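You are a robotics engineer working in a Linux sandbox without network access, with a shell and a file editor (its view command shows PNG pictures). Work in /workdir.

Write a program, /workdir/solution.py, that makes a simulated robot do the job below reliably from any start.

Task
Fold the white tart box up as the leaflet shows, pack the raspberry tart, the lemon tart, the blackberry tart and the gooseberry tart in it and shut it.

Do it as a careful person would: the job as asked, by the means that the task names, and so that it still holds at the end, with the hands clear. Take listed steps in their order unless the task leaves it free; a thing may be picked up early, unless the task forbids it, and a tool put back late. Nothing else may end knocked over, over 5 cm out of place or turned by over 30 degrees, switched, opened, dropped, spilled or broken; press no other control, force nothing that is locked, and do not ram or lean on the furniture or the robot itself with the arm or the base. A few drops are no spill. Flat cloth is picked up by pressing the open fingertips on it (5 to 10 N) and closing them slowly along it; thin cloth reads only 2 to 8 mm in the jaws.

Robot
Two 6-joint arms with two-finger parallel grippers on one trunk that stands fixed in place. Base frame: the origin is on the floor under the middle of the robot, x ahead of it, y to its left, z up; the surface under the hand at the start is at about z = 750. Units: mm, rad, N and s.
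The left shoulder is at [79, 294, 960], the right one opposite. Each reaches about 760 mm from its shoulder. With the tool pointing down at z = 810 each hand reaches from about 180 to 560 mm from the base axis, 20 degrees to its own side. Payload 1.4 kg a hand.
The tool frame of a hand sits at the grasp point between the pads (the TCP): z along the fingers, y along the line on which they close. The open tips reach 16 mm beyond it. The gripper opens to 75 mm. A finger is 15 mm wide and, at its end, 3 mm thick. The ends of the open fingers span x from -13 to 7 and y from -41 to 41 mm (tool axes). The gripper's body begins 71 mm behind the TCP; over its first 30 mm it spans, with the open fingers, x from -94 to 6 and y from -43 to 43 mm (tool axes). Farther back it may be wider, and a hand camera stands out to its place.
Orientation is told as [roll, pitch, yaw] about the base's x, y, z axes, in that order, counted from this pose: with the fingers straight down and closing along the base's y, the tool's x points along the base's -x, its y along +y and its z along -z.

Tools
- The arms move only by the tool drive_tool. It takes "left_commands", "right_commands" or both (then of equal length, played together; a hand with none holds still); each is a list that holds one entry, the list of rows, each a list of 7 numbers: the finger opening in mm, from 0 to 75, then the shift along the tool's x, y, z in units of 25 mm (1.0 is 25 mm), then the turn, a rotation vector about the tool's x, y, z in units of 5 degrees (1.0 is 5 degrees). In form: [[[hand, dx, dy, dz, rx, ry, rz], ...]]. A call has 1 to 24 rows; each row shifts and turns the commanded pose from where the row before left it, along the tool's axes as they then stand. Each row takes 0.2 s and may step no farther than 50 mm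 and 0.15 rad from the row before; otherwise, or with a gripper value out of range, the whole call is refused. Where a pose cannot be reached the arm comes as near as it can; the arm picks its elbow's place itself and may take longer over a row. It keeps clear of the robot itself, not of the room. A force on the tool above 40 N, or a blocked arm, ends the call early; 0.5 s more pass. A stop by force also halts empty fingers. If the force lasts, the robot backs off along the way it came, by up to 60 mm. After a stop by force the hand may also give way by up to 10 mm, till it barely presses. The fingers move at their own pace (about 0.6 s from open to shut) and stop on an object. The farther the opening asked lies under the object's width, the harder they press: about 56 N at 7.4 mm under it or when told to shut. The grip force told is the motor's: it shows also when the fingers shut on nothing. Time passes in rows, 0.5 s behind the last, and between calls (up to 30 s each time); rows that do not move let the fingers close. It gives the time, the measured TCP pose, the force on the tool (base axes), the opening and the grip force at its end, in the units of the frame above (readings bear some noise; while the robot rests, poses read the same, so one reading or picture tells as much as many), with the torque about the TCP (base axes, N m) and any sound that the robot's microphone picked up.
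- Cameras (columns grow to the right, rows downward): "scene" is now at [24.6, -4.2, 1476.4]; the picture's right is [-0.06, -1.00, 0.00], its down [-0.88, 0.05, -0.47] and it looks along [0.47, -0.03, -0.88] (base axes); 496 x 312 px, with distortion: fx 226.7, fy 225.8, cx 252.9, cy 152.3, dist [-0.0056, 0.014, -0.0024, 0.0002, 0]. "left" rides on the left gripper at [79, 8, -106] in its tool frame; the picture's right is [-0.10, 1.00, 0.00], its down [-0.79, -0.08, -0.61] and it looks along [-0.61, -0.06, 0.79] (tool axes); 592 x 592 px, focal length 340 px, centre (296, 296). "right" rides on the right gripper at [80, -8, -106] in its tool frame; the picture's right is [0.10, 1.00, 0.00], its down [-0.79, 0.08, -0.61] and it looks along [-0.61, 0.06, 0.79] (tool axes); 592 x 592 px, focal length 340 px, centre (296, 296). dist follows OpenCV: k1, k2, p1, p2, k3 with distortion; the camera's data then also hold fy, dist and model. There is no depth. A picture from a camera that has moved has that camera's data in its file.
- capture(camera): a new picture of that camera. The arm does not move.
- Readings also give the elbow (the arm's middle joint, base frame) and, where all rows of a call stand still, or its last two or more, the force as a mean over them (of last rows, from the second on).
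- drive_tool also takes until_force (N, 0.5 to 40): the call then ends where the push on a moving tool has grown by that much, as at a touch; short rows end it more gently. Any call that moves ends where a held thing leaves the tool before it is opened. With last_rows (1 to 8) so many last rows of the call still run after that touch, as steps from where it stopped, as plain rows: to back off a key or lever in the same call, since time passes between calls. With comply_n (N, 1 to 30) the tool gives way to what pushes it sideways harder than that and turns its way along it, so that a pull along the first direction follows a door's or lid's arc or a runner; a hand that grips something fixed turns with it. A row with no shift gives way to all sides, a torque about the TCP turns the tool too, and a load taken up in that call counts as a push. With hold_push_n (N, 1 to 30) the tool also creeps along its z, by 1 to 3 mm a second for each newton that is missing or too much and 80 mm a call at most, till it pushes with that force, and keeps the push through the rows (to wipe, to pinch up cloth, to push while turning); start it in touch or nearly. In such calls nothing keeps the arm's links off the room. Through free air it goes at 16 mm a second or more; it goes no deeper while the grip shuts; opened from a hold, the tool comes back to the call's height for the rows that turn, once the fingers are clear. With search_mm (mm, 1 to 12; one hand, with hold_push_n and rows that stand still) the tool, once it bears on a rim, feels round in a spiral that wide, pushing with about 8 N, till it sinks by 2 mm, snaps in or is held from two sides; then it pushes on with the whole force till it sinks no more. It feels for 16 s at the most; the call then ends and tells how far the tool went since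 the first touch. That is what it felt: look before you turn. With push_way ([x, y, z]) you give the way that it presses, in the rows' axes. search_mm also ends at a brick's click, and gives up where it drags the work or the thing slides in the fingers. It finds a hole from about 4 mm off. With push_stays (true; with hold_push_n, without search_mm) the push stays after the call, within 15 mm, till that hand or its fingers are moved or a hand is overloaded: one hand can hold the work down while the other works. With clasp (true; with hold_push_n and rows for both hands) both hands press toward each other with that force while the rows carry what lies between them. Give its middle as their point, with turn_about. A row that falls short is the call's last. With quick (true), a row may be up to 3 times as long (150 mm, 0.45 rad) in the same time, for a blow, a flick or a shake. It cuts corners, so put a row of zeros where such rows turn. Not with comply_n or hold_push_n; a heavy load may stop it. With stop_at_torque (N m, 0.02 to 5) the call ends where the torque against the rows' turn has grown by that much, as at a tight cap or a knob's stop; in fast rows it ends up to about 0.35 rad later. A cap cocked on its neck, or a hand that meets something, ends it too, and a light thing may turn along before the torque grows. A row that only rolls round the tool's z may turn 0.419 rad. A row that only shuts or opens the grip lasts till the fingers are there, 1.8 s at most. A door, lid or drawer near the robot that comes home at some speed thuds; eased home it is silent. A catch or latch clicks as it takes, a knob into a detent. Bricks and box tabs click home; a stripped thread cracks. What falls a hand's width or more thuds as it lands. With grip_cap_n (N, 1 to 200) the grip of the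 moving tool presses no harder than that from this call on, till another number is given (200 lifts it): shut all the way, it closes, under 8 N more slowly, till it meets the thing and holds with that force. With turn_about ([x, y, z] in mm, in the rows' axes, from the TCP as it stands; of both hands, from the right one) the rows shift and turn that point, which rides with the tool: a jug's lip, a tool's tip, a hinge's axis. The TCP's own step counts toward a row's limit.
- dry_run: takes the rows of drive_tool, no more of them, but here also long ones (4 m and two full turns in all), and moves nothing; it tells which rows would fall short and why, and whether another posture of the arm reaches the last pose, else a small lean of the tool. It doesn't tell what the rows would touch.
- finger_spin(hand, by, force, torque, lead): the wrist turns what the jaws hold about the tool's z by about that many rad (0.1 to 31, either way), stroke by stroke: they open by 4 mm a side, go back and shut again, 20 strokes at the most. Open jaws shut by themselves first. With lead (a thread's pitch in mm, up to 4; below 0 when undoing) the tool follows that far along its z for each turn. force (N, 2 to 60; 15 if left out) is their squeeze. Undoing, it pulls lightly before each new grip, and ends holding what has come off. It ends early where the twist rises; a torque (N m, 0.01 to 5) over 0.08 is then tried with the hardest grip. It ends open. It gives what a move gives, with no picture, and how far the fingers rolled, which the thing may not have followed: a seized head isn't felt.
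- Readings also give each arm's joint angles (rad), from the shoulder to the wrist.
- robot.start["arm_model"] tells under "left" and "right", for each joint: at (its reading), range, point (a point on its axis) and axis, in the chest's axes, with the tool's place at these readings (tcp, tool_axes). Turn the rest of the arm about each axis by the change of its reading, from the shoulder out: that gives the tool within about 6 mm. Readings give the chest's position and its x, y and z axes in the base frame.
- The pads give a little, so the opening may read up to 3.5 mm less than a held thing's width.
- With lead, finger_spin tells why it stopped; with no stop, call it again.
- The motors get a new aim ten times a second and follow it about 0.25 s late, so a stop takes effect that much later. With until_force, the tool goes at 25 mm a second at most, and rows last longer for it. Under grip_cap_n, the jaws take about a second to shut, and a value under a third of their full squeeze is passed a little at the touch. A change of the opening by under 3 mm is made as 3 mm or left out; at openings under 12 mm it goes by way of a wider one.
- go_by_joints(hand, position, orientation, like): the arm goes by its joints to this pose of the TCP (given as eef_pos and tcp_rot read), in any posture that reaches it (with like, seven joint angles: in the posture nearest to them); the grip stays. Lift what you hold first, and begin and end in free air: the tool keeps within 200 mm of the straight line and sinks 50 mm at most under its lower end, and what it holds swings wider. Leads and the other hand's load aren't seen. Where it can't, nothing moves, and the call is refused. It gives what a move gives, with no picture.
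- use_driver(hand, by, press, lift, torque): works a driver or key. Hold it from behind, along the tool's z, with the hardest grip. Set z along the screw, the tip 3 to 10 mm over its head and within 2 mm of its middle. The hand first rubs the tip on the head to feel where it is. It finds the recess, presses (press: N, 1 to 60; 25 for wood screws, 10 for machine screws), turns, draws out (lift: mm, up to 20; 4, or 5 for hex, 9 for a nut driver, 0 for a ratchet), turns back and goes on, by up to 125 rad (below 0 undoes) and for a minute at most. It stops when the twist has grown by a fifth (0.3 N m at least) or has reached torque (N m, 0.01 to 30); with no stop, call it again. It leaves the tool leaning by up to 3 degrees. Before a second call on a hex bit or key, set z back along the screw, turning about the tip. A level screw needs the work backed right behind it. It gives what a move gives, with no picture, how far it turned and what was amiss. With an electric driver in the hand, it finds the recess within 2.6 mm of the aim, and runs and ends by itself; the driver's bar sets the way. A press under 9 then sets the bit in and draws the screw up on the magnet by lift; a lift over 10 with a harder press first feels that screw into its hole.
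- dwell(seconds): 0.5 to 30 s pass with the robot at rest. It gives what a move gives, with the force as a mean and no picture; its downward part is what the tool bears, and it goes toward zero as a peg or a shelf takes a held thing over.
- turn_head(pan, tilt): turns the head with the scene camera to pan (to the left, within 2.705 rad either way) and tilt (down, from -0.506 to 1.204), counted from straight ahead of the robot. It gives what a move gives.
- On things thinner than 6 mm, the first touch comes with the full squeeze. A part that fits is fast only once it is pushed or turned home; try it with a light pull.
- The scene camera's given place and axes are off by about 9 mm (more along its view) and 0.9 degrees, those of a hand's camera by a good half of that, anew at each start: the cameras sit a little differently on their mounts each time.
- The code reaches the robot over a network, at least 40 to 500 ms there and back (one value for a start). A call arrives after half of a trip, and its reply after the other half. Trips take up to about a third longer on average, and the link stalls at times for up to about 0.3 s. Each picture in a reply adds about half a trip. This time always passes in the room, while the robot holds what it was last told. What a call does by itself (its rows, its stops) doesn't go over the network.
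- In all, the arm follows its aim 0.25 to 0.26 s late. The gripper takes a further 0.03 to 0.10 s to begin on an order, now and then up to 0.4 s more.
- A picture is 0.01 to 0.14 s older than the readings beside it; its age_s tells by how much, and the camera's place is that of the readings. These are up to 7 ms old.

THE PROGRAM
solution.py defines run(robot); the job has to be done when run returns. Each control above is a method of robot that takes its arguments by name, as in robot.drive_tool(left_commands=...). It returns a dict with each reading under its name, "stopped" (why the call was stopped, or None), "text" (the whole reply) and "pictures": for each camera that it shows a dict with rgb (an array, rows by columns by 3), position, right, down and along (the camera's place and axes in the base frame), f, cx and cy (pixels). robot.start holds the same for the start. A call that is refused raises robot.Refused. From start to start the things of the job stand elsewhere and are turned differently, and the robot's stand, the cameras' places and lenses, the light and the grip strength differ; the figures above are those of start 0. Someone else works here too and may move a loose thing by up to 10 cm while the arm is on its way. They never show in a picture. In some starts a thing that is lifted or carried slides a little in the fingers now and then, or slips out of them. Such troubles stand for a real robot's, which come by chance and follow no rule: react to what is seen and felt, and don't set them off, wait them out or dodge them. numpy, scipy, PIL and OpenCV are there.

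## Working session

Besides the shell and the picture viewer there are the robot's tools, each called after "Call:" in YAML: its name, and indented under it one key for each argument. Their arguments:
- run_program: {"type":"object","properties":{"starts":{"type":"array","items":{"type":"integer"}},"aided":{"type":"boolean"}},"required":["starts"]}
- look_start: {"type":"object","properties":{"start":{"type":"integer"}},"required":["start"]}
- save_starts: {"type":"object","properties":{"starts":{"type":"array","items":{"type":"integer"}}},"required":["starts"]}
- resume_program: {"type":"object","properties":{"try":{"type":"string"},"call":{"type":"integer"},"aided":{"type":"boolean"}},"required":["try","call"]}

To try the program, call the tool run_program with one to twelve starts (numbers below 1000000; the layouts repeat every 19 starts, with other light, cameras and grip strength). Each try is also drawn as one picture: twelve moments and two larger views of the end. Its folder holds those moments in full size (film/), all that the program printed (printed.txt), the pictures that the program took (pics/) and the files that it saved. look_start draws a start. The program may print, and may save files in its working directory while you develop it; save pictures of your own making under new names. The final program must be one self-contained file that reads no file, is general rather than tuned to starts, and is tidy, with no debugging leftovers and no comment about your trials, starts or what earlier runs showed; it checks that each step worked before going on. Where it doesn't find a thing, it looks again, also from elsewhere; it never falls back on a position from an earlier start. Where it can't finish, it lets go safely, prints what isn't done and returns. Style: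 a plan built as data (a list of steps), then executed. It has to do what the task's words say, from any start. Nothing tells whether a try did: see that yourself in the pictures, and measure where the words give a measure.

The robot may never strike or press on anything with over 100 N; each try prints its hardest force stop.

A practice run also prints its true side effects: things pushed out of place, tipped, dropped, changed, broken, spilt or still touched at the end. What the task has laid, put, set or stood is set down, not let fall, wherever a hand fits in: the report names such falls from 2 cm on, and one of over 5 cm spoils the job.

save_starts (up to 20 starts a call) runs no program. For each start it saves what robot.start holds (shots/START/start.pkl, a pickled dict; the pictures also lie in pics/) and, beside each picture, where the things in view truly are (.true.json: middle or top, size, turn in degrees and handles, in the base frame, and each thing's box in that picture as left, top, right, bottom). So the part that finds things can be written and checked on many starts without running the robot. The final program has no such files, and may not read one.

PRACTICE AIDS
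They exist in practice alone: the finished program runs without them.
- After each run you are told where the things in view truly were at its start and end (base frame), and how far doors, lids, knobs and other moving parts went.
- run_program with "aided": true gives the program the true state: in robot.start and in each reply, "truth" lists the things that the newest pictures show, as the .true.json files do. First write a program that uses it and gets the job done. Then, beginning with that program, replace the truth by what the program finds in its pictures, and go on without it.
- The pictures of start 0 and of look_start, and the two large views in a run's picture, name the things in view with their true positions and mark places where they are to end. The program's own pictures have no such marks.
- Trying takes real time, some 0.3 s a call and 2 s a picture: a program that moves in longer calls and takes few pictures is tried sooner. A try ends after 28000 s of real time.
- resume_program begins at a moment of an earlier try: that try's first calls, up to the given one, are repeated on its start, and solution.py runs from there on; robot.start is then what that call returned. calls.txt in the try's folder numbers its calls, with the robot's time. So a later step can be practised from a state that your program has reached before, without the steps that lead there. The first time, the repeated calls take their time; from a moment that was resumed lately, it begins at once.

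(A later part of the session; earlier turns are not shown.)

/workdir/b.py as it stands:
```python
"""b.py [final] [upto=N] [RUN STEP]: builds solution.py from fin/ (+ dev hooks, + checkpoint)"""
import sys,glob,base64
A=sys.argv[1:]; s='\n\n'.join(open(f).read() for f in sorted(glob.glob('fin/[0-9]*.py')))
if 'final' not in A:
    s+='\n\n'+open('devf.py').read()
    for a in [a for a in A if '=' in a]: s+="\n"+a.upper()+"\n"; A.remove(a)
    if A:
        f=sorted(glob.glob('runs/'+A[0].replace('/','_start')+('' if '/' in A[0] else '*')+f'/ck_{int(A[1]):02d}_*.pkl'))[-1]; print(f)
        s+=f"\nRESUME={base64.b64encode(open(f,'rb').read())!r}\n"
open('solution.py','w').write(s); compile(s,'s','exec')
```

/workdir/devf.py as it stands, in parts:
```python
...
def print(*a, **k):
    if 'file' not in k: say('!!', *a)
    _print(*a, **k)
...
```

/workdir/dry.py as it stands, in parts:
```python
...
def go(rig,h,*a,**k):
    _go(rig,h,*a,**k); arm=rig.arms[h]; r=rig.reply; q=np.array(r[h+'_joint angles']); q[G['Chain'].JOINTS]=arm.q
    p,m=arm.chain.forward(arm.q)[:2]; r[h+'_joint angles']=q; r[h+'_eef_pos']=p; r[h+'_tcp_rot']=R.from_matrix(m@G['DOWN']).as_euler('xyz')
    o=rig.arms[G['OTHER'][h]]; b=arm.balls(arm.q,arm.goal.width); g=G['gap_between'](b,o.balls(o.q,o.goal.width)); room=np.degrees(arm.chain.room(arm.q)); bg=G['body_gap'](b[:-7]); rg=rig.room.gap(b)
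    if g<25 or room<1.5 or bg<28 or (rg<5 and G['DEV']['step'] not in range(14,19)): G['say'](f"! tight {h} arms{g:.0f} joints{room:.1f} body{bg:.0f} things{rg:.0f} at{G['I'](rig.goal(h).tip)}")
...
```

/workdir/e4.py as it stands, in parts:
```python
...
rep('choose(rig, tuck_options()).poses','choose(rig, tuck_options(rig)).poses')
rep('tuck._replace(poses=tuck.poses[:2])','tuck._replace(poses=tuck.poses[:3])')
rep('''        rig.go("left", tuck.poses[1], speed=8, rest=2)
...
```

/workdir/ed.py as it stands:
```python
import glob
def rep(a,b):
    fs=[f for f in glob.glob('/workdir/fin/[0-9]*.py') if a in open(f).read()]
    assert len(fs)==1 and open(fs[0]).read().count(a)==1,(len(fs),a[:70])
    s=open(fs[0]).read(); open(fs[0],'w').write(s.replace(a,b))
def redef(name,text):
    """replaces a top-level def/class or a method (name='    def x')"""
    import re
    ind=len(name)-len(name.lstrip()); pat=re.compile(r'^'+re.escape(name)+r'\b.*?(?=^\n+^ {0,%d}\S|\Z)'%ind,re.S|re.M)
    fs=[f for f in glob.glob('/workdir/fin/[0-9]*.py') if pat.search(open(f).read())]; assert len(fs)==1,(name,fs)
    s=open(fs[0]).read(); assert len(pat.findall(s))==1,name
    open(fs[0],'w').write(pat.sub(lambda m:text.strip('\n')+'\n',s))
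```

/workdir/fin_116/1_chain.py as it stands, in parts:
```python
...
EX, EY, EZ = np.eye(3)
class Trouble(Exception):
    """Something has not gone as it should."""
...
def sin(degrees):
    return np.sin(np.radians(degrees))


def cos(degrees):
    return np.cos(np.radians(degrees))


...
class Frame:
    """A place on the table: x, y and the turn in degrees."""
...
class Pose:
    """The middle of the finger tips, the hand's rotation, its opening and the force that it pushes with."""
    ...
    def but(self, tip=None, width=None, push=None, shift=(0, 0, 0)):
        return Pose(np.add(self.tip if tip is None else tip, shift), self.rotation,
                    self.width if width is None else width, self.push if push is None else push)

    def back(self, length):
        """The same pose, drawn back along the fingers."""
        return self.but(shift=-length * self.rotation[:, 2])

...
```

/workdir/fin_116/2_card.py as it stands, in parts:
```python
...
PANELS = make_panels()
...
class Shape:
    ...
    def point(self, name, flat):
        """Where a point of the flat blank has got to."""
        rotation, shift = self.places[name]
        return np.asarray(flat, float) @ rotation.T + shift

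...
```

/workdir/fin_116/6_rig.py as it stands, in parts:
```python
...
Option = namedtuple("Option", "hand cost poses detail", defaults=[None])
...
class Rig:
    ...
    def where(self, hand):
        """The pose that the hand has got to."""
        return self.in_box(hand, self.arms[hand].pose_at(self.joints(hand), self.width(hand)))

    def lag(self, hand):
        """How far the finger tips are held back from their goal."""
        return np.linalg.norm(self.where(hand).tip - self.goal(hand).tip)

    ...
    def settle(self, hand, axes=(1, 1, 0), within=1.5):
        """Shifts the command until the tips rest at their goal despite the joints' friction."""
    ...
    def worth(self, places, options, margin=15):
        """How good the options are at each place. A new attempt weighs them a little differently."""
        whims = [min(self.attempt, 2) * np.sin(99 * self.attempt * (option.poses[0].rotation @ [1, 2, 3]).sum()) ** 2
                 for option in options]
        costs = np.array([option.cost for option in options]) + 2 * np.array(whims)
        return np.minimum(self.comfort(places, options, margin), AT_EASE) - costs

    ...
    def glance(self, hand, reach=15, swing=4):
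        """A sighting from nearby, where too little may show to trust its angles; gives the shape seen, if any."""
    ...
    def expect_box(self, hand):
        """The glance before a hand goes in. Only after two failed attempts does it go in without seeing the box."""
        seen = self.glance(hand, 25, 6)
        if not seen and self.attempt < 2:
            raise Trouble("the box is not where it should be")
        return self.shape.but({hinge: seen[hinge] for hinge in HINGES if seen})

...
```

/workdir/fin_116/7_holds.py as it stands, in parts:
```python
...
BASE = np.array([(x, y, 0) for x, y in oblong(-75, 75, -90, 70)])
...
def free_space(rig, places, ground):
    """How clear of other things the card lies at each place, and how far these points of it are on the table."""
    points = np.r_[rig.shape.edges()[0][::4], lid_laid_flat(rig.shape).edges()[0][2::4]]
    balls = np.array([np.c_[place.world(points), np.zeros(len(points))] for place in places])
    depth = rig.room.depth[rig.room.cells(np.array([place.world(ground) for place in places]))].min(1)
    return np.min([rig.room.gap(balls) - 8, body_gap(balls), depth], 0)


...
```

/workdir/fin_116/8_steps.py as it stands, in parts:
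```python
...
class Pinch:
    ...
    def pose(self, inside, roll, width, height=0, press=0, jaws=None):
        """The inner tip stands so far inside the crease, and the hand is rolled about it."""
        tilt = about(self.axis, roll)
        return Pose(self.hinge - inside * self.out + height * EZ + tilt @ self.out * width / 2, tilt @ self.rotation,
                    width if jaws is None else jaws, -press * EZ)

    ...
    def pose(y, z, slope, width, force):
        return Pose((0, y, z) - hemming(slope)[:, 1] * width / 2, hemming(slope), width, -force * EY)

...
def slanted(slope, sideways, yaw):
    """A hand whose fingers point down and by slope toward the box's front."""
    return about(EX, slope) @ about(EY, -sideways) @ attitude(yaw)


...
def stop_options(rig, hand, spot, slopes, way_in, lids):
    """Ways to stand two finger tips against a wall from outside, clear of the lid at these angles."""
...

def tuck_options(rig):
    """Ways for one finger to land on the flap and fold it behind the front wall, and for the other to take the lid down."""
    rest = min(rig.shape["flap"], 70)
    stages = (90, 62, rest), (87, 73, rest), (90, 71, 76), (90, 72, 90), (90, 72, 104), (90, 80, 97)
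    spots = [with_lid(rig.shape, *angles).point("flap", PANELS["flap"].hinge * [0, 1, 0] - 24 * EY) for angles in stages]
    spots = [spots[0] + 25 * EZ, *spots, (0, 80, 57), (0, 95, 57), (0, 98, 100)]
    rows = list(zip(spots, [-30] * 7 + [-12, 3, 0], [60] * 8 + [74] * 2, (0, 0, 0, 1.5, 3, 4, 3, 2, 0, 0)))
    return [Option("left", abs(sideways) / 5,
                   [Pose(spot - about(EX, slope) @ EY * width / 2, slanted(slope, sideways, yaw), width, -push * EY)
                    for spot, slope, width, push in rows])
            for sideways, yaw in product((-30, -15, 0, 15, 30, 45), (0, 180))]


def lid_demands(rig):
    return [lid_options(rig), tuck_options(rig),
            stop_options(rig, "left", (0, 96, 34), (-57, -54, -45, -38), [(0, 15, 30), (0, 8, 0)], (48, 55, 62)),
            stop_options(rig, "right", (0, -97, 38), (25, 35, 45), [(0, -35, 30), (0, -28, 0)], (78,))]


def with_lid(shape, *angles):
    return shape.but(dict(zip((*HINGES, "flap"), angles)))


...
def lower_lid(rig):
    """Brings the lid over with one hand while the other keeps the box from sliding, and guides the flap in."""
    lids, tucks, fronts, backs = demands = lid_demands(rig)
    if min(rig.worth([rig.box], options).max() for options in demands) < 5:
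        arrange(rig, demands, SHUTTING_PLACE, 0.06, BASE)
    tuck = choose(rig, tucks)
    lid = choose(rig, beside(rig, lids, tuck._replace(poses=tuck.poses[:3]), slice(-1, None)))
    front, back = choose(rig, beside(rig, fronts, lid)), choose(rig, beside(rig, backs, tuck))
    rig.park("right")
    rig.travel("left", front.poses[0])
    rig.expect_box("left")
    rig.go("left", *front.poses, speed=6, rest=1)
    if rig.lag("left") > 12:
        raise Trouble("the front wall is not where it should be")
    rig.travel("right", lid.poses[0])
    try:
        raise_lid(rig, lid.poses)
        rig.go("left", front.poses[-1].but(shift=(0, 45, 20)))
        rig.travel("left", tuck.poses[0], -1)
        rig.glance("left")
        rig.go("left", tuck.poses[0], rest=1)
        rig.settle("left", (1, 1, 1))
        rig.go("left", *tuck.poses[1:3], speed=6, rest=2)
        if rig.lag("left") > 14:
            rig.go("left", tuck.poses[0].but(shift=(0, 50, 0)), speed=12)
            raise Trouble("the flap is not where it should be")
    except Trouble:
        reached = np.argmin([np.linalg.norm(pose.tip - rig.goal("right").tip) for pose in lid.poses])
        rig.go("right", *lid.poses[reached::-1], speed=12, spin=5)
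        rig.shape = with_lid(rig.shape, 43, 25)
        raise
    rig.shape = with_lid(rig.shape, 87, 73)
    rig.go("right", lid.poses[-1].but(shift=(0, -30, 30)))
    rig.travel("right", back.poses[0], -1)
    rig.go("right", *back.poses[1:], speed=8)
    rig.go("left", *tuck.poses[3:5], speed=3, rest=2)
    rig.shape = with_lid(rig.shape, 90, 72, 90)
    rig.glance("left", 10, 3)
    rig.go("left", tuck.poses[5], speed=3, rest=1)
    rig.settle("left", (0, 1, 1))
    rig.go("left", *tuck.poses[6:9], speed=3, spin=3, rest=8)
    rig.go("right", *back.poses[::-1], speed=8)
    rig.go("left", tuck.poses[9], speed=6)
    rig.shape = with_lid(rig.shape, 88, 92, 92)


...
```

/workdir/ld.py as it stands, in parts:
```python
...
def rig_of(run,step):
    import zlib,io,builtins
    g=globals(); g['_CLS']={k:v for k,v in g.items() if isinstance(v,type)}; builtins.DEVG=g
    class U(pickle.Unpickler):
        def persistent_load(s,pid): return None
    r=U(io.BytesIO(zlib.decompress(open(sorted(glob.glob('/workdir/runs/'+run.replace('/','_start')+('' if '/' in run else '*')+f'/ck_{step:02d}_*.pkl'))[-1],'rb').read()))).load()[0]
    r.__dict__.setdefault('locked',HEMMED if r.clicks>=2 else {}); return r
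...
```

View /workdir/v/a.png

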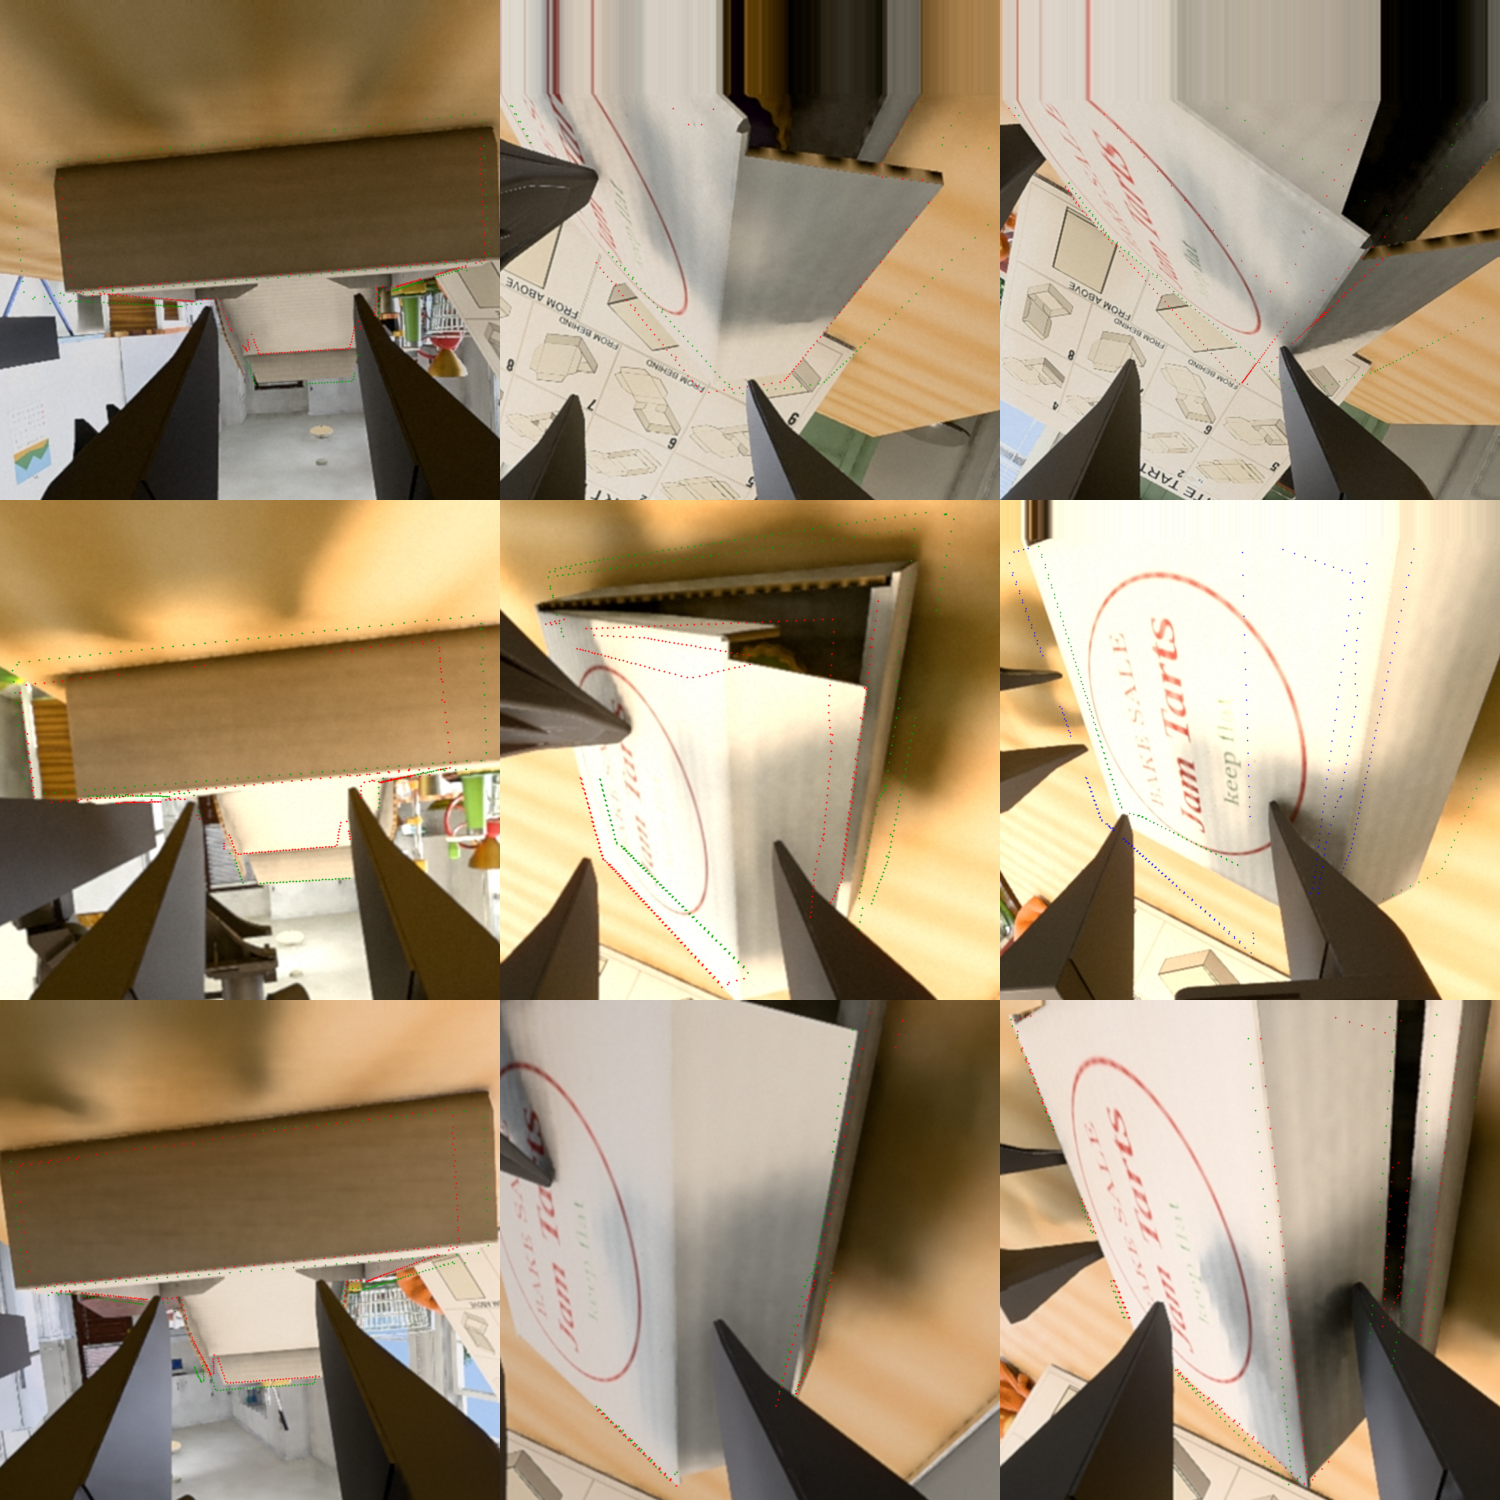

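```bash
cd /workdir; cat devf.py | cut -c1-330 | sed -n 1,125p
```

```text
# ===== DEV HOOKS (not part of the final program)
import pickle, io, base64, builtins, time, traceback
builtins.DEVG = globals(); RESUME = FIRST = None; SPLIT = 0; TRIES = 9; UPTO = 99; DEV = {'n': 0, 'A': {}, 'B': None, 'T': {}, 'step': 0}
np.set_printoptions(linewidth=200, suppress=True, precision=1)
SHORT = {'right side': 'NS', 'left side': 'FS', 'right front ear': 'NFe', 'left front ear': 'FFe', 'right back ear': 'NBe', 'left back ear': 'FBe',
         'front wall': 'FW', 'wall top': 'WT', 'inner wall': 'IW', 'back wall': 'BW', 'lid': 'LID', 'right lid wing': 'NW', 'left lid wing': 'FWg', 'lid flap': 'FL'}
MINE = {'NS': 'near side', 'FS': 'far side', 'NFe': 'near front ear', 'FFe': 'far front ear', 'NBe': 'near back ear', 'FBe': 'far back ear', 'FW': 'front wall', 'WT': 'wall top', 'IW': 'inner wall', 'BW': 'back wall', 'LID': 'lid', 'NW': 'near wing', 'FWg': 'far wing', 'FL': 'flap'}
INV = {v: k for k, v in MINE.items()}
def say(*a):
    with open('log.txt', 'a') as f: print(*a, file=f)
def I(v): return str(np.round(v).astype(int).tolist()).replace(' ', '')
def learn(r):
    for t in r.get('truth', []):
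        n = t['name']
        if n == 'white tart box': DEV['B'] = t
        elif 'now' in t and n[15:] in SHORT: DEV['A'][SHORT[n[15:]]] = t['now']
        elif n.endswith(' tart') or 'sheet' in n: DEV['T'][n.split()[0]] = t
def tframe():
    b = DEV['B']; return b and Frame(b['centre'][0], b['centre'][1], b['yaw'] % 360 - 180)
def tstate():
    b = DEV['B']
    return (f"B{I(tframe().values)}" + (f"z{b['centre'][2]:.0f}" if b['centre'][2] > 753 else '') + ' ' + ' '.join(f"{k}{v:.0f}" for k, v in sorted(DEV['A'].items()) if abs(v) >= 1.5)) if b else ''
def dump(o):
    with open('rec.pkl', 'ab') as f: pickle.dump(o, f)
_call = Rig.call
def call(self, control, **kw):
    _call(self, control, **kw); DEV['n'] += 1; r = self.reply; learn(r)
    dump(dict(n=DEV['n'], control=control, r={k: v for k, v in r.items() if k != 'pictures'}))
    extra = [l for l in r['text'].split('\n') if 'heard' in l or 'out of reach' in l]
    if r['stopped'] or extra: say(f"!#{DEV['n']}", (r['stopped'] or '')[:110], *extra)
    if control == 'dwell': say(f" #{DEV['n']} dwell", tstate())
Rig.call = call
_go = Rig.go
def go(self, hand, *a, **kw):
    if SPLIT and len(a) > 1 and kw.get('speed', 99) <= SPLIT:
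        for p in a[:-1]: go(self, hand, p, **{**kw, 'rest': 0})
        a = a[-1:]
    try: _go(self, hand, *a, **kw)
    finally:
        r = self.reply; g, w = self.goal(hand), self.where(hand)
        say(f" #{DEV['n']} {hand[0]} g{I(g.tip)} e{I(w.tip - g.tip)} w{w.width:.1f} G{r[hand + '_gripper_force']:.0f} F{I(np.array(r[hand + '_contact_force']) @ self.box.rotation)}", tstate())
Rig.go = go
Rig.note_gap = lambda self, hand, gap: gap < 0.7 and say('! travel share', hand, round(gap, 2))
_view = Rig.view
def view(self, camera):
    v = _view(self, camera); DEV['view'] = v
    dump(dict(n=DEV['n'], control='view', camera=camera, png=cv2.imencode('.png', v.rgb)[1], focal=v.focal, centre=v.centre, pose=v.pose, hidden=np.packbits(v.hidden), backed=np.packbits(v.backed),
              usual=self.tints.get(camera), box=self.box.values, angles=self.shape.angles, B=DEV['B'], A=dict(DEV['A']), T=dict(DEV['T']), step=DEV['step']))
    return v
Rig.view = view
_locate = locate
def locate(view, box, shape, reach, swing, unsure):
    dump(dict(n=DEV['n'], control='locate', args=(reach, swing, unsure)))
    try: f = _locate(view, box, shape, reach, swing, unsure)
    except Trouble: say(f"? #{DEV['n']} locate failed r{reach}", tstate()); raise
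    t = tframe()
    say(f"= #{DEV['n']} {'scene' if view.size[0] < 500 else 'hand'} r{reach} share{f.share:.2f} len{f.length:.0f} moved{I(f.box.values - box.values)}", f"err{I(f.box.values - t.values)} cam{I(f.pose[0] - view.pose[0])}" if t else I(f.box.values),
        *[f"{INV[k]}={f.shape[k]:.0f}/{DEV['A'].get(INV[k], -99):.0f}" for k in INV if k in unsure or (t and abs(f.shape[k] - DEV['A'].get(INV[k], f.shape[k])) > 6)])
    return f
locate.__globals__['locate'] = locate
def traced(name, text):
    f = globals()[name]
    def g(*a, **k):
        t = time.process_time(); o = f(*a, **k); t = time.process_time() - t
        say(f"* {name}", text(o, *a, **k), f"{t:.0f}s" if t > 3 else ''); return o
    globals()[name] = g
def otext(rig, o):
    d = o.detail; d = d[0] if isinstance(d, tuple) else d; d = getattr(d, 'grip', d)
    return f"{o.hand} comfort{rig.comfort([rig.box], [o])[0, 0]:.0f} cost{o.cost:.0f} " + (f"{d.name} al{d.along:.0f} lean{d.lean:.0f} f{d.flip}" if isinstance(d, Grip) else f"z{I(o.poses[-1].rotation[:, 2] * 100)} x{I(o.poses[-1].rotation[:, 0] * 100)} at{I(o.poses[-1].tip)}")
traced('choose', lambda o, rig, *a: otext(rig, o))
traced('take_side_to', lambda o, rig, *a: otext(rig, o))
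traced('best_route', lambda o, rig, *a: otext(rig, o))
traced('best_place', lambda o, rig, demands, hint, *a: f"{I(rig.box.values)}->{I(o.values)} hint{hint} worth{I([rig.worth([o], d).max() for d in demands])} space{free_space(rig, [o], ON_TABLE)[0]:.0f}")
traced('fit_errors', lambda o, arms, guess: f"moved{I(o.values - guess.values)} " + (f"err{(o.values - tframe().values).round(1)} " if DEV['B'] else '') + ' '.join(f"{a.hand} n{len(a.sightings)} rms{np.sqrt(np.mean(a.misfits(a.errors, o)[15:] ** 2)):.1f} tips{a.tips is not None}" for a in arms))
traced('find_tarts', lambda o, rig, v: ' '.join(f"{k[0]}{I(p[:2] - DEV['T'][k]['centre'][:2]) if k in DEV['T'] else I(p[:2])}" for k, p in rig.tarts.items()) + f" sheet{rig.sheet is not None and I(rig.sheet.values)}")
traced('spot_tarts', lambda o, rig, hand, near: ' '.join(f"{k[0]}{I(p[:2])}" + (f"/{I(tframe().local(DEV['T'][k]['centre']))}" if k in DEV['T'] else '') for k, p in o.items()))
_CLS = {k: v for k, v in globals().items() if isinstance(v, type) and v.__module__ == Rig.__module__}
class _P(pickle.Pickler):
    def persistent_id(s, o): return 'robot' if o is DEV.get('robot') else None
    def reducer_override(s, o):
        if isinstance(o, type) and _CLS.get(o.__name__) is o: return eval, (f"__import__('builtins').DEVG['_CLS']['{o.__name__}']",)
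        return NotImplemented
def checkpoint(rig, i):
    import zlib
    r = copy(rig); r.reply = {k: v for k, v in rig.reply.items() if k != 'pictures'}; r.last_views = {}
    for h, v in rig.last_views.items():
        v = copy(v); v.rgb = v.tint = v.tone = None; v.dark = v.backed = v.hidden; r.last_views[h] = v
    f = io.BytesIO(); _P(f).dump((r, {k: v for k, v in DEV.items() if k not in ('robot', 'view')}))
    open(f"ck_{i:02d}_{DEV['n']}.pkl", 'wb').write(zlib.compress(f.getvalue()))
_carry_out = carry_out
def carry_out(rig, step):
    i = DEV['step'] = PLAN0.index(step); checkpoint(rig, i); say(f"== {i} {step.name} #{DEV['n']} t{rig.reply['t']:.0f}", tstate())
    return _carry_out(rig, step)
_recover = recover
def recover(rig, step):
    DEV['f'] = DEV.get('f', 0) + 1
    if DEV['f'] >= TRIES: raise KeyError('enough')
    return _recover(rig, step)
_print = print
def print(*a, **k):
    if 'file' not in k: say('!!', *a)
    _print(*a, **k)
_run, _Rig, PLAN0 = run, Rig, list(PLAN)
def run(robot):
    import zlib
    DEV['robot'] = robot; learn(robot.start); g = globals(); first = 0
    if RESUME:
        class U(pickle.Unpickler):
            def persistent_load(s, pid): return robot
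        rig, d = U(io.BytesIO(zlib.decompress(base64.b64decode(RESUME)))).load(); DEV.update(d); rig.sheet = Frame(*rig.sheet[:2], 0) if isinstance(rig.sheet, np.ndarray) else rig.sheet; rig.__dict__.setdefault('other_shapes', []); rig.__dict__.setdefault('locked', HEMMED if rig.clicks >= 2 else {}); first = d['step'] if FIRST i
    else: rig = Rig(robot)
    PLAN[:] = PLAN0[first:UPTO]; g['Rig'] = lambda r: rig
    try: _run(robot)
    except KeyError as e: say('!! CRASH', '' if 'enough' in str(e) else traceback.format_exc()[-900:])
    except Exception: say('!! CRASH', traceback.format_exc()[-900:])
    finally: g['Rig'] = _Rig
    if UPTO < len(PLAN0): DEV['step'] = UPTO; checkpoint(rig, UPTO)
    say(f"== end #{DEV['n']} t{rig.reply['t']:.0f}", tstate())
_see_lid = see_lid
def see_lid(rig):
    _see_lid(rig); say('* see_lid', I([rig.shape[k] for k in (*HINGES, 'flap')]), tstate())
```

```bash
cd /workdir; ./N 116/31 395 487 | ./C | grep -E "^(==|\*|=|!!)" | cut -c1-150; cat runs/116_start31/calls.txt | sed -n '505,520p' | cut -c1-200
```

```text
* spot_tarts r[190,185]/[193,185,13] b[109,211]/[110,208,13] g[134,292]/[134,291,13]
* spot_tarts r[189,186]/[193,185,13] b[109,208]/[110,208,13] g[132,288]/[134,291,13]
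= #405 hand r15 share0.89 len216 moved[-3,-3,1] err[-2,4,3] cam[0,0,2]
* spot_tarts r[39,-37]/[37,-32,12]
== 16 pack the lemon tart #411 t1260
= #414 scene r140 share0.94 len1600 moved[3,1,0] err[-4,7,2] cam[0,0,0]
* find_tarts r[-2,4] l[-12,3] b[-6,3] g[-11,0] sheet[400,200,8]
= #416 hand r45 share0.96 len1260 moved[5,0,0] err[1,6,2] cam[0,0,0]
* best_route left comfort4 cost0 at[-37,-38,12]
* spot_tarts l[210,272]/[212,270,13] g[131,297]/[130,294,13]
* spot_tarts l[210,272]/[212,270,13] g[130,295]/[130,294,13]
= #429 hand r15 share0.95 len592 moved[-5,2,-1] err[-4,8,1] cam[1,0,3]
* spot_tarts r[34,-35]/[37,-32,12] l[-35,-33]/[-33,-29,12]
== 17 pack the blackberry tart #435 t1321
= #437 scene r140 share0.92 len1604 moved[1,-2,1] err[-3,7,2] cam[0,0,0]
* find_tarts r[-2,4] l[-3,4] b[-9,1] g[-11,1] sheet[400,200,8]
= #439 hand r45 share0.95 len1248 moved[4,0,0] err[1,6,2] cam[0,0,0]
* best_route left comfort4 cost1 at[36,34,12]
* spot_tarts b[106,213]/[106,211,13] g[127,296]/[130,294,13]
* spot_tarts b[107,211]/[106,211,13] g[129,294]/[130,294,13]
= #451 hand r15 share0.95 len788 moved[-3,-4,0] err[-3,3,2] cam[0,0,4] BW=26/33
* spot_tarts r[38,-31]/[37,-32,12] l[-33,-29]/[-33,-29,12] b[32,34]/[29,32,12]
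== 18 pack the gooseberry tart #458 t1378
= #460 scene r140 share0.90 len1572 moved[0,4,0] err[-3,7,2] cam[0,0,0]
* find_tarts r[-2,4] l[-3,4] b[-2,5] g[-11,0] sheet[400,200,8]
= #462 hand r45 share0.99 len1392 moved[3,-1,0] err[0,6,2] cam[0,0,0]
* best_route left comfort4 cost0 at[-36,34,12]
* spot_tarts g[129,296]/[130,294,13]
* spot_tarts g[130,297]/[130,294,13]
= #475 hand r15 share0.92 len604 moved[0,-6,0] err[0,0,2] cam[0,1,7] FW=82/90 BW=40/33
* spot_tarts r[39,-31]/[37,-32,12] l[-32,-27]/[-33,-29,12] b[30,37]/[29,32,12] g[-35,30]/[-34,26,12]
== 19 see that all four are in #481 t1435
= #483 hand r45 share0.94 len1020 moved[4,-6,0] err[4,-6,1] cam[0,0,1]
* choose right comfort40 cost0 at[-3,0,142]
* spot_tarts r[36,-21]/[37,-32,12] l[-33,-18]/[-33,-29,12] b[29,43]/[29,32,12] g[-34,37]/[-34,26,12]
== 20 shut the lid #487 t1452
* choose left comfort51 cost0 at[0,61,100]
* choose right comfort13 cost5 at[-20,2,102]
* choose left comfort21 cost3 at[0,96,34]
* choose right comfort57 cost0 at[0,-97,38]
505 1506.1 s drive_tool
506 1507.4 s drive_tool
507 1512.3 s drive_tool
508 1514.8 s drive_tool
509 1517.3 s drive_tool
510 1517.7 s capture
511 1520.6 s drive_tool
512 1521.6 s drive_tool
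513 1522.7 s drive_tool
514 1528.4 s drive_tool
515 1530.1 s drive_tool
516 1533.0 s drive_tool
517 1535.5 s drive_tool
518 1540.8 s drive_tool
519 1544.5 s drive_tool
520 1544.9 s capture
```

```bash
cd /workdir
cat > e117.py <<'EOF'
from ed import *
redef('def tuck_options', '''def tuck_options(rig):
    """Ways for one finger to hold the lid down while the other folds the flap until that lies flat on it, and leads it in.

    Each row has the lid's rise, the hand's roll against the lid, how far the front finger is past the crease, and its push.
    """
    rows = ((23, 23, 42, 0), (23, 23, 21, 0), (23, 28, 11, 2), (23, 29, -1, 3), (23, 23, -6, 4), (23, 18, -6, 6),
            (16, 18, -6, 6), (9, 17, -5, 6), (7, 10, 6, 2), (4, 2, 18, 0), (-1, -5, 24, 0))
    options = []
    for sideways, yaw in product((-30, -15, 0, 15, 30), (0, 180)):
        poses = []
        for rise, roll, past, push in rows:
            lid = with_lid(rig.shape, 88, 92 - rise)
            middle = lid.point("lid", (0, PANELS["flap"].hinge[1] - past + 37 * cos(roll), 37 * sin(roll)))
            poses.append(Pose(middle, slanted(rise - roll, sideways, yaw), 74, push * lid.places["lid"][0][:, 1]))
        options.append(Option("left", abs(sideways) / 4, [poses[0].but(shift=40 * EZ), *poses, poses[-1].but(shift=50 * EZ)]))
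    return options
''')
rep('''tuck._replace(poses=tuck.poses[:3])''','''tuck._replace(poses=tuck.poses[:2])''')
rep('''    rig.expect_box("left")
    rig.go("left", *front.poses''','''    rig.go("left", *front.poses''')
rep('''        rig.glance("left")
        rig.go("left", tuck.poses[0], rest=1)
        rig.settle("left", (1, 1, 1))
        rig.go("left", *tuck.poses[1:3], speed=6, rest=2)
        if rig.lag("left") > 14:
            rig.go("left", tuck.poses[0].but(shift=(0, 50, 0)), speed=12)
            raise Trouble("the flap is not where it should be")
''','''        rig.go("left", tuck.poses[1], speed=6, rest=2)
        if rig.lag("left") > 14:
            rig.go("left", tuck.poses[0].but(shift=(0, 50, 0)), speed=12)
            raise Trouble("the lid is not where it should be")
''')
rep('''    rig.go("left", *tuck.poses[3:5], speed=3, rest=2)
    rig.shape = with_lid(rig.shape, 90, 72, 90)
    rig.glance("left", 10, 3)
    rig.go("left", tuck.poses[5], speed=3, rest=1)
    rig.settle("left", (0, 1, 1))
    rig.go("left", *tuck.poses[6:9], speed=3, spin=3, rest=8)
    rig.go("right", *back.poses[::-1], speed=8)
    rig.go("left", tuck.poses[9], speed=6)
''','''    *folding, flat = tuck.poses[2:7]
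    rig.go("left", *folding, flat, flat.but(shift=-12 * EY), speed=3, spin=3, rest=3)
    felt = (rig.where("left").tip - flat.tip) * EY
    rig.go("left", *(pose.but(shift=felt) for pose in tuck.poses[6:-1]), speed=3, spin=3, rest=8)
    rig.go("right", *back.poses[::-1], speed=8)
    rig.go("left", tuck.poses[-1].but(shift=felt), speed=6)
''')
rep('''stop_options(rig, "right", (0, -97, 38)''','''stop_options(rig, "right", (0, -97, 40)''')
rep('''    rig.shape = with_lid(rig.shape, 87, 73)
''','''    rig.shape = with_lid(rig.shape, 88, 69)
''')
EOF
python3 e117.py; for s in 15 31 21 30; do Q=1 python3 dry.py 116/$s 20 2>&1 | cut -c1-150 | head -8; done; python3 b.py split=3 tries=1 116/15 20
```

```text
20 * best_place [455,-185,-17]->[455,-185,-17] worth[-14,-18,17,15] space-8
20 * choose left comfort-18 cost0 at[0,67,102]
20 * choose right comfort-12 cost2 at[-20,2,102]
20 ! tight right arms504 joints18.7 body98 things-17 at[-155,-271,180]
20 !! shut the lid: the left hand cannot reach far enough
20 ! tight right arms526 joints-13.1 body72 things81 at[-40,-354,142]
20 ! tight right arms504 joints18.7 body98 things-17 at[-155,-271,180]
20 !! CRASH File "/tmp/dry22812/s.py", line 2486, in run
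20 * choose right comfort13 cost12 at[-20,2,102]
20 !! The box is folded, packed and shut.
 cpu 2
20 !! The box is folded, packed and shut.
 cpu 2
20 * choose right comfort10 cost28 at[-20,2,102]
20 ! tight left arms18 joints12.9 body131 things147 at[0,78,149]
20 ! tight left arms17 joints12.9 body99 things113 at[0,78,109]
20 !! The box is folded, packed and shut.
 cpu 2
runs/116_start15/ck_20_564.pkl
```

```bash
cd /workdir; cat > t_lid.py <<'EOF'
from ld import *
rig=rig_of(sys.argv[1],int(sys.argv[2])); D=lid_demands(rig); print(rig.box.values,rig.sheet.values,[len(d) for d in D])
for th in (-24,-8,8,24):
    print('theta',th)
    for x in range(560,300,-40):
        row=[]
        for y in (-30,-80,-130,-180,-230):
            p=Frame(x,y,th); row.append(','.join(f'{max(rig.worth([p],d).max(),-9):2.0f}' for d in D)+f'|{max(free_space(rig,[p],BASE)[0],-99):3.0f}')
        print(x,'  '.join(row))
EOF
python3 t_lid.py 116/15 20
```

```text
[ 455.4 -184.6  -16.6] [356.  64.  60.] [44, 10, 4, 6]
theta -24
560 -2,-9,-9,20| 17  -8,-9,-9,20| 27   1,-9,-9,20| 22  -5,-9,-9,20| 24   5,-9,-9,20| 37
520 -9,12,-9,20| -8  -9,12,-9,20| -8  -9,-9,-9,20| -8  -1,-9,-9,20| -8  -9,-9,-9,20|  7
480 -9,12,-9,20| -8  -9,12,-9,20| -8  -9,12,-9, 9| -8  -9,-9,-9, 9| -8  -9,-9,-9,20| -8
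440 -9, 5,-8,20| -8  -9,12,-8,-1| -8  -9,12, 2,-9| -8  -9,-9,-9,-9| -3  -9,-9,-9,-9| -8
400 -9, 5,-8,20| -8  -9,10,-9, 0| -8  -9,12,-9,-9| -8  -9,12,10,-9| 10  -9,-9,11,-9| -8
360 -9, 9,-8,20| -8  -9, 7,-9,20| -8  -9,10,-9,-1| -8  -9,12,-9,-9|  2  -9,-9,-9,-9| -8
320 -9, 9,-8,20| -8  -9,10,-9,20| -8  -9,10,-9,20| -8  -9,12,-9,-7| -8  -9, 8,-9,-9| -8
theta -8
560 19,12,-9,20| 13  20,-9,-9,20| 22  11,-9,-9,20| 37  20,-9,-9,20| 28  20,-9,-9,20| -8
520 -2,12,16,20| -8  -7,11,20,20| -8   9,-9,18,20| 12  14,-9,17,20| 39  -1,-9,-9,20|  3
480  1,16,-8,20| -8  -9,12,-4,20| -8  -9,-9, 5,20| -8  -6,-9,11,20| 21  -9,-9,17,20| 32
440 -9, 5,-8,20| -8  -6, 6,-8,20| -8  -9,12,-9,20| -8  -9,-9,-9,20| -8  -9,-9,-9,20| -8
400 -9, 5,-8,20| -8  -9, 9,-9, 2| -8  -9, 7,-9,-1| -8  -9,-9,-9,-9| -8  -9,-9,-9,-9| -8
360 -9, 9,-8,20| -8  -9, 7,-9,-9| -8  -9,10,-9,-9| -8  -9,12,-9,-9| 22  -9,-9,-9,-9| -8
320 -9, 9,-8,20| -8  -9,14,-9,-9| -8  -9,10,-9,-9| -8  -9, 2,-9,-9| 17  -9,-9,-9,-9| -8
theta 8
560  8,-9,17,-9|  2   8,-9,17,-9| -8  -9,-9,17,-9| -8  -9,-9,17,-9| -8  -9,-9,17,-9| -8
520 20,12,-1,20| -8  19,-9, 0,20| -8  14,-9,-9,20| -3  -8,-9,-9,20| -8  -9,-9,-4, 7| -8
480 19,11,-8,20| -8  18, 8,-9,20| -8  13,-9,-9,20| -8  -5,-9,-9,20| 32  -9,-9,-9,14| -8
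440  5, 5,-8,20| -8  12, 6,-9,20| -8  -9,-7,-9,20| -8  -9,-9,-9,20| 35  -9,-9,-9,20|  3
400 -9, 9,-9,20| -8  -9, 6,-9,20| -8  -9, 6,-9,20| -8  -9, 9,-9,20|  2  -9,-9,-9,20| -8
360 -9, 9,-9,20| -8  -9,10,-9,20| -8  -9,10,-9,20| -8  -9,12,-9,-7| -8  -9,-9,-9,-9| -8
320 -9, 9,-9,20| -8  -9,14,-9,-7| -8  -9,13,-9,-9| -8  -9,11,-9,-9|  2  -9,-9,-9,-9| -8
theta 24
560 -9,-6,13,-9| -8  -9,-9,-8,-9| -8  -9,-9,-9,-9| -8  -9,-9,-9,-9| -8  -9,-9,-9,-9| -8
520 -9, 7,-9,-9| -8  -9,-7,-9,-9| -8  -9,-9,-9,-9| -8  -9,-9,-9,-9| -8  -9,-9,-9,-9| -8
480 11, 8,-9,11| -8  -9, 6,-9,11| -8  -9,-9,-9, 4| -8  -9,-9,-9,-8| -8  -9,-9,-9,-9| -8
440 18, 9,-9,20| -8  -2,10,-9,20| -8  -9,-9,-9,14| -8  -9,-9,-9, 2|  2  -9,-9,-9,-9| -3
400 19, 9,-9,20| -8   6, 9,-9,20| -8  -9, 4,-9,20| -8  -9,-9,-9,20| 22  -9,-9,-9,12| 17
360 -6, 9,-9,20| -8  -9,14,-9,20| -8  -9,10,-9,20| -8  -9,-9,-9,20|  3  -9,-9,-9,20| -8
320 -9, 9,-9,20| -8  -9,14,-9,20| -8  -9,13,-5,20| -8  -9,-9,-9, 3| -8  -9,-9, 3,-5| -8
```

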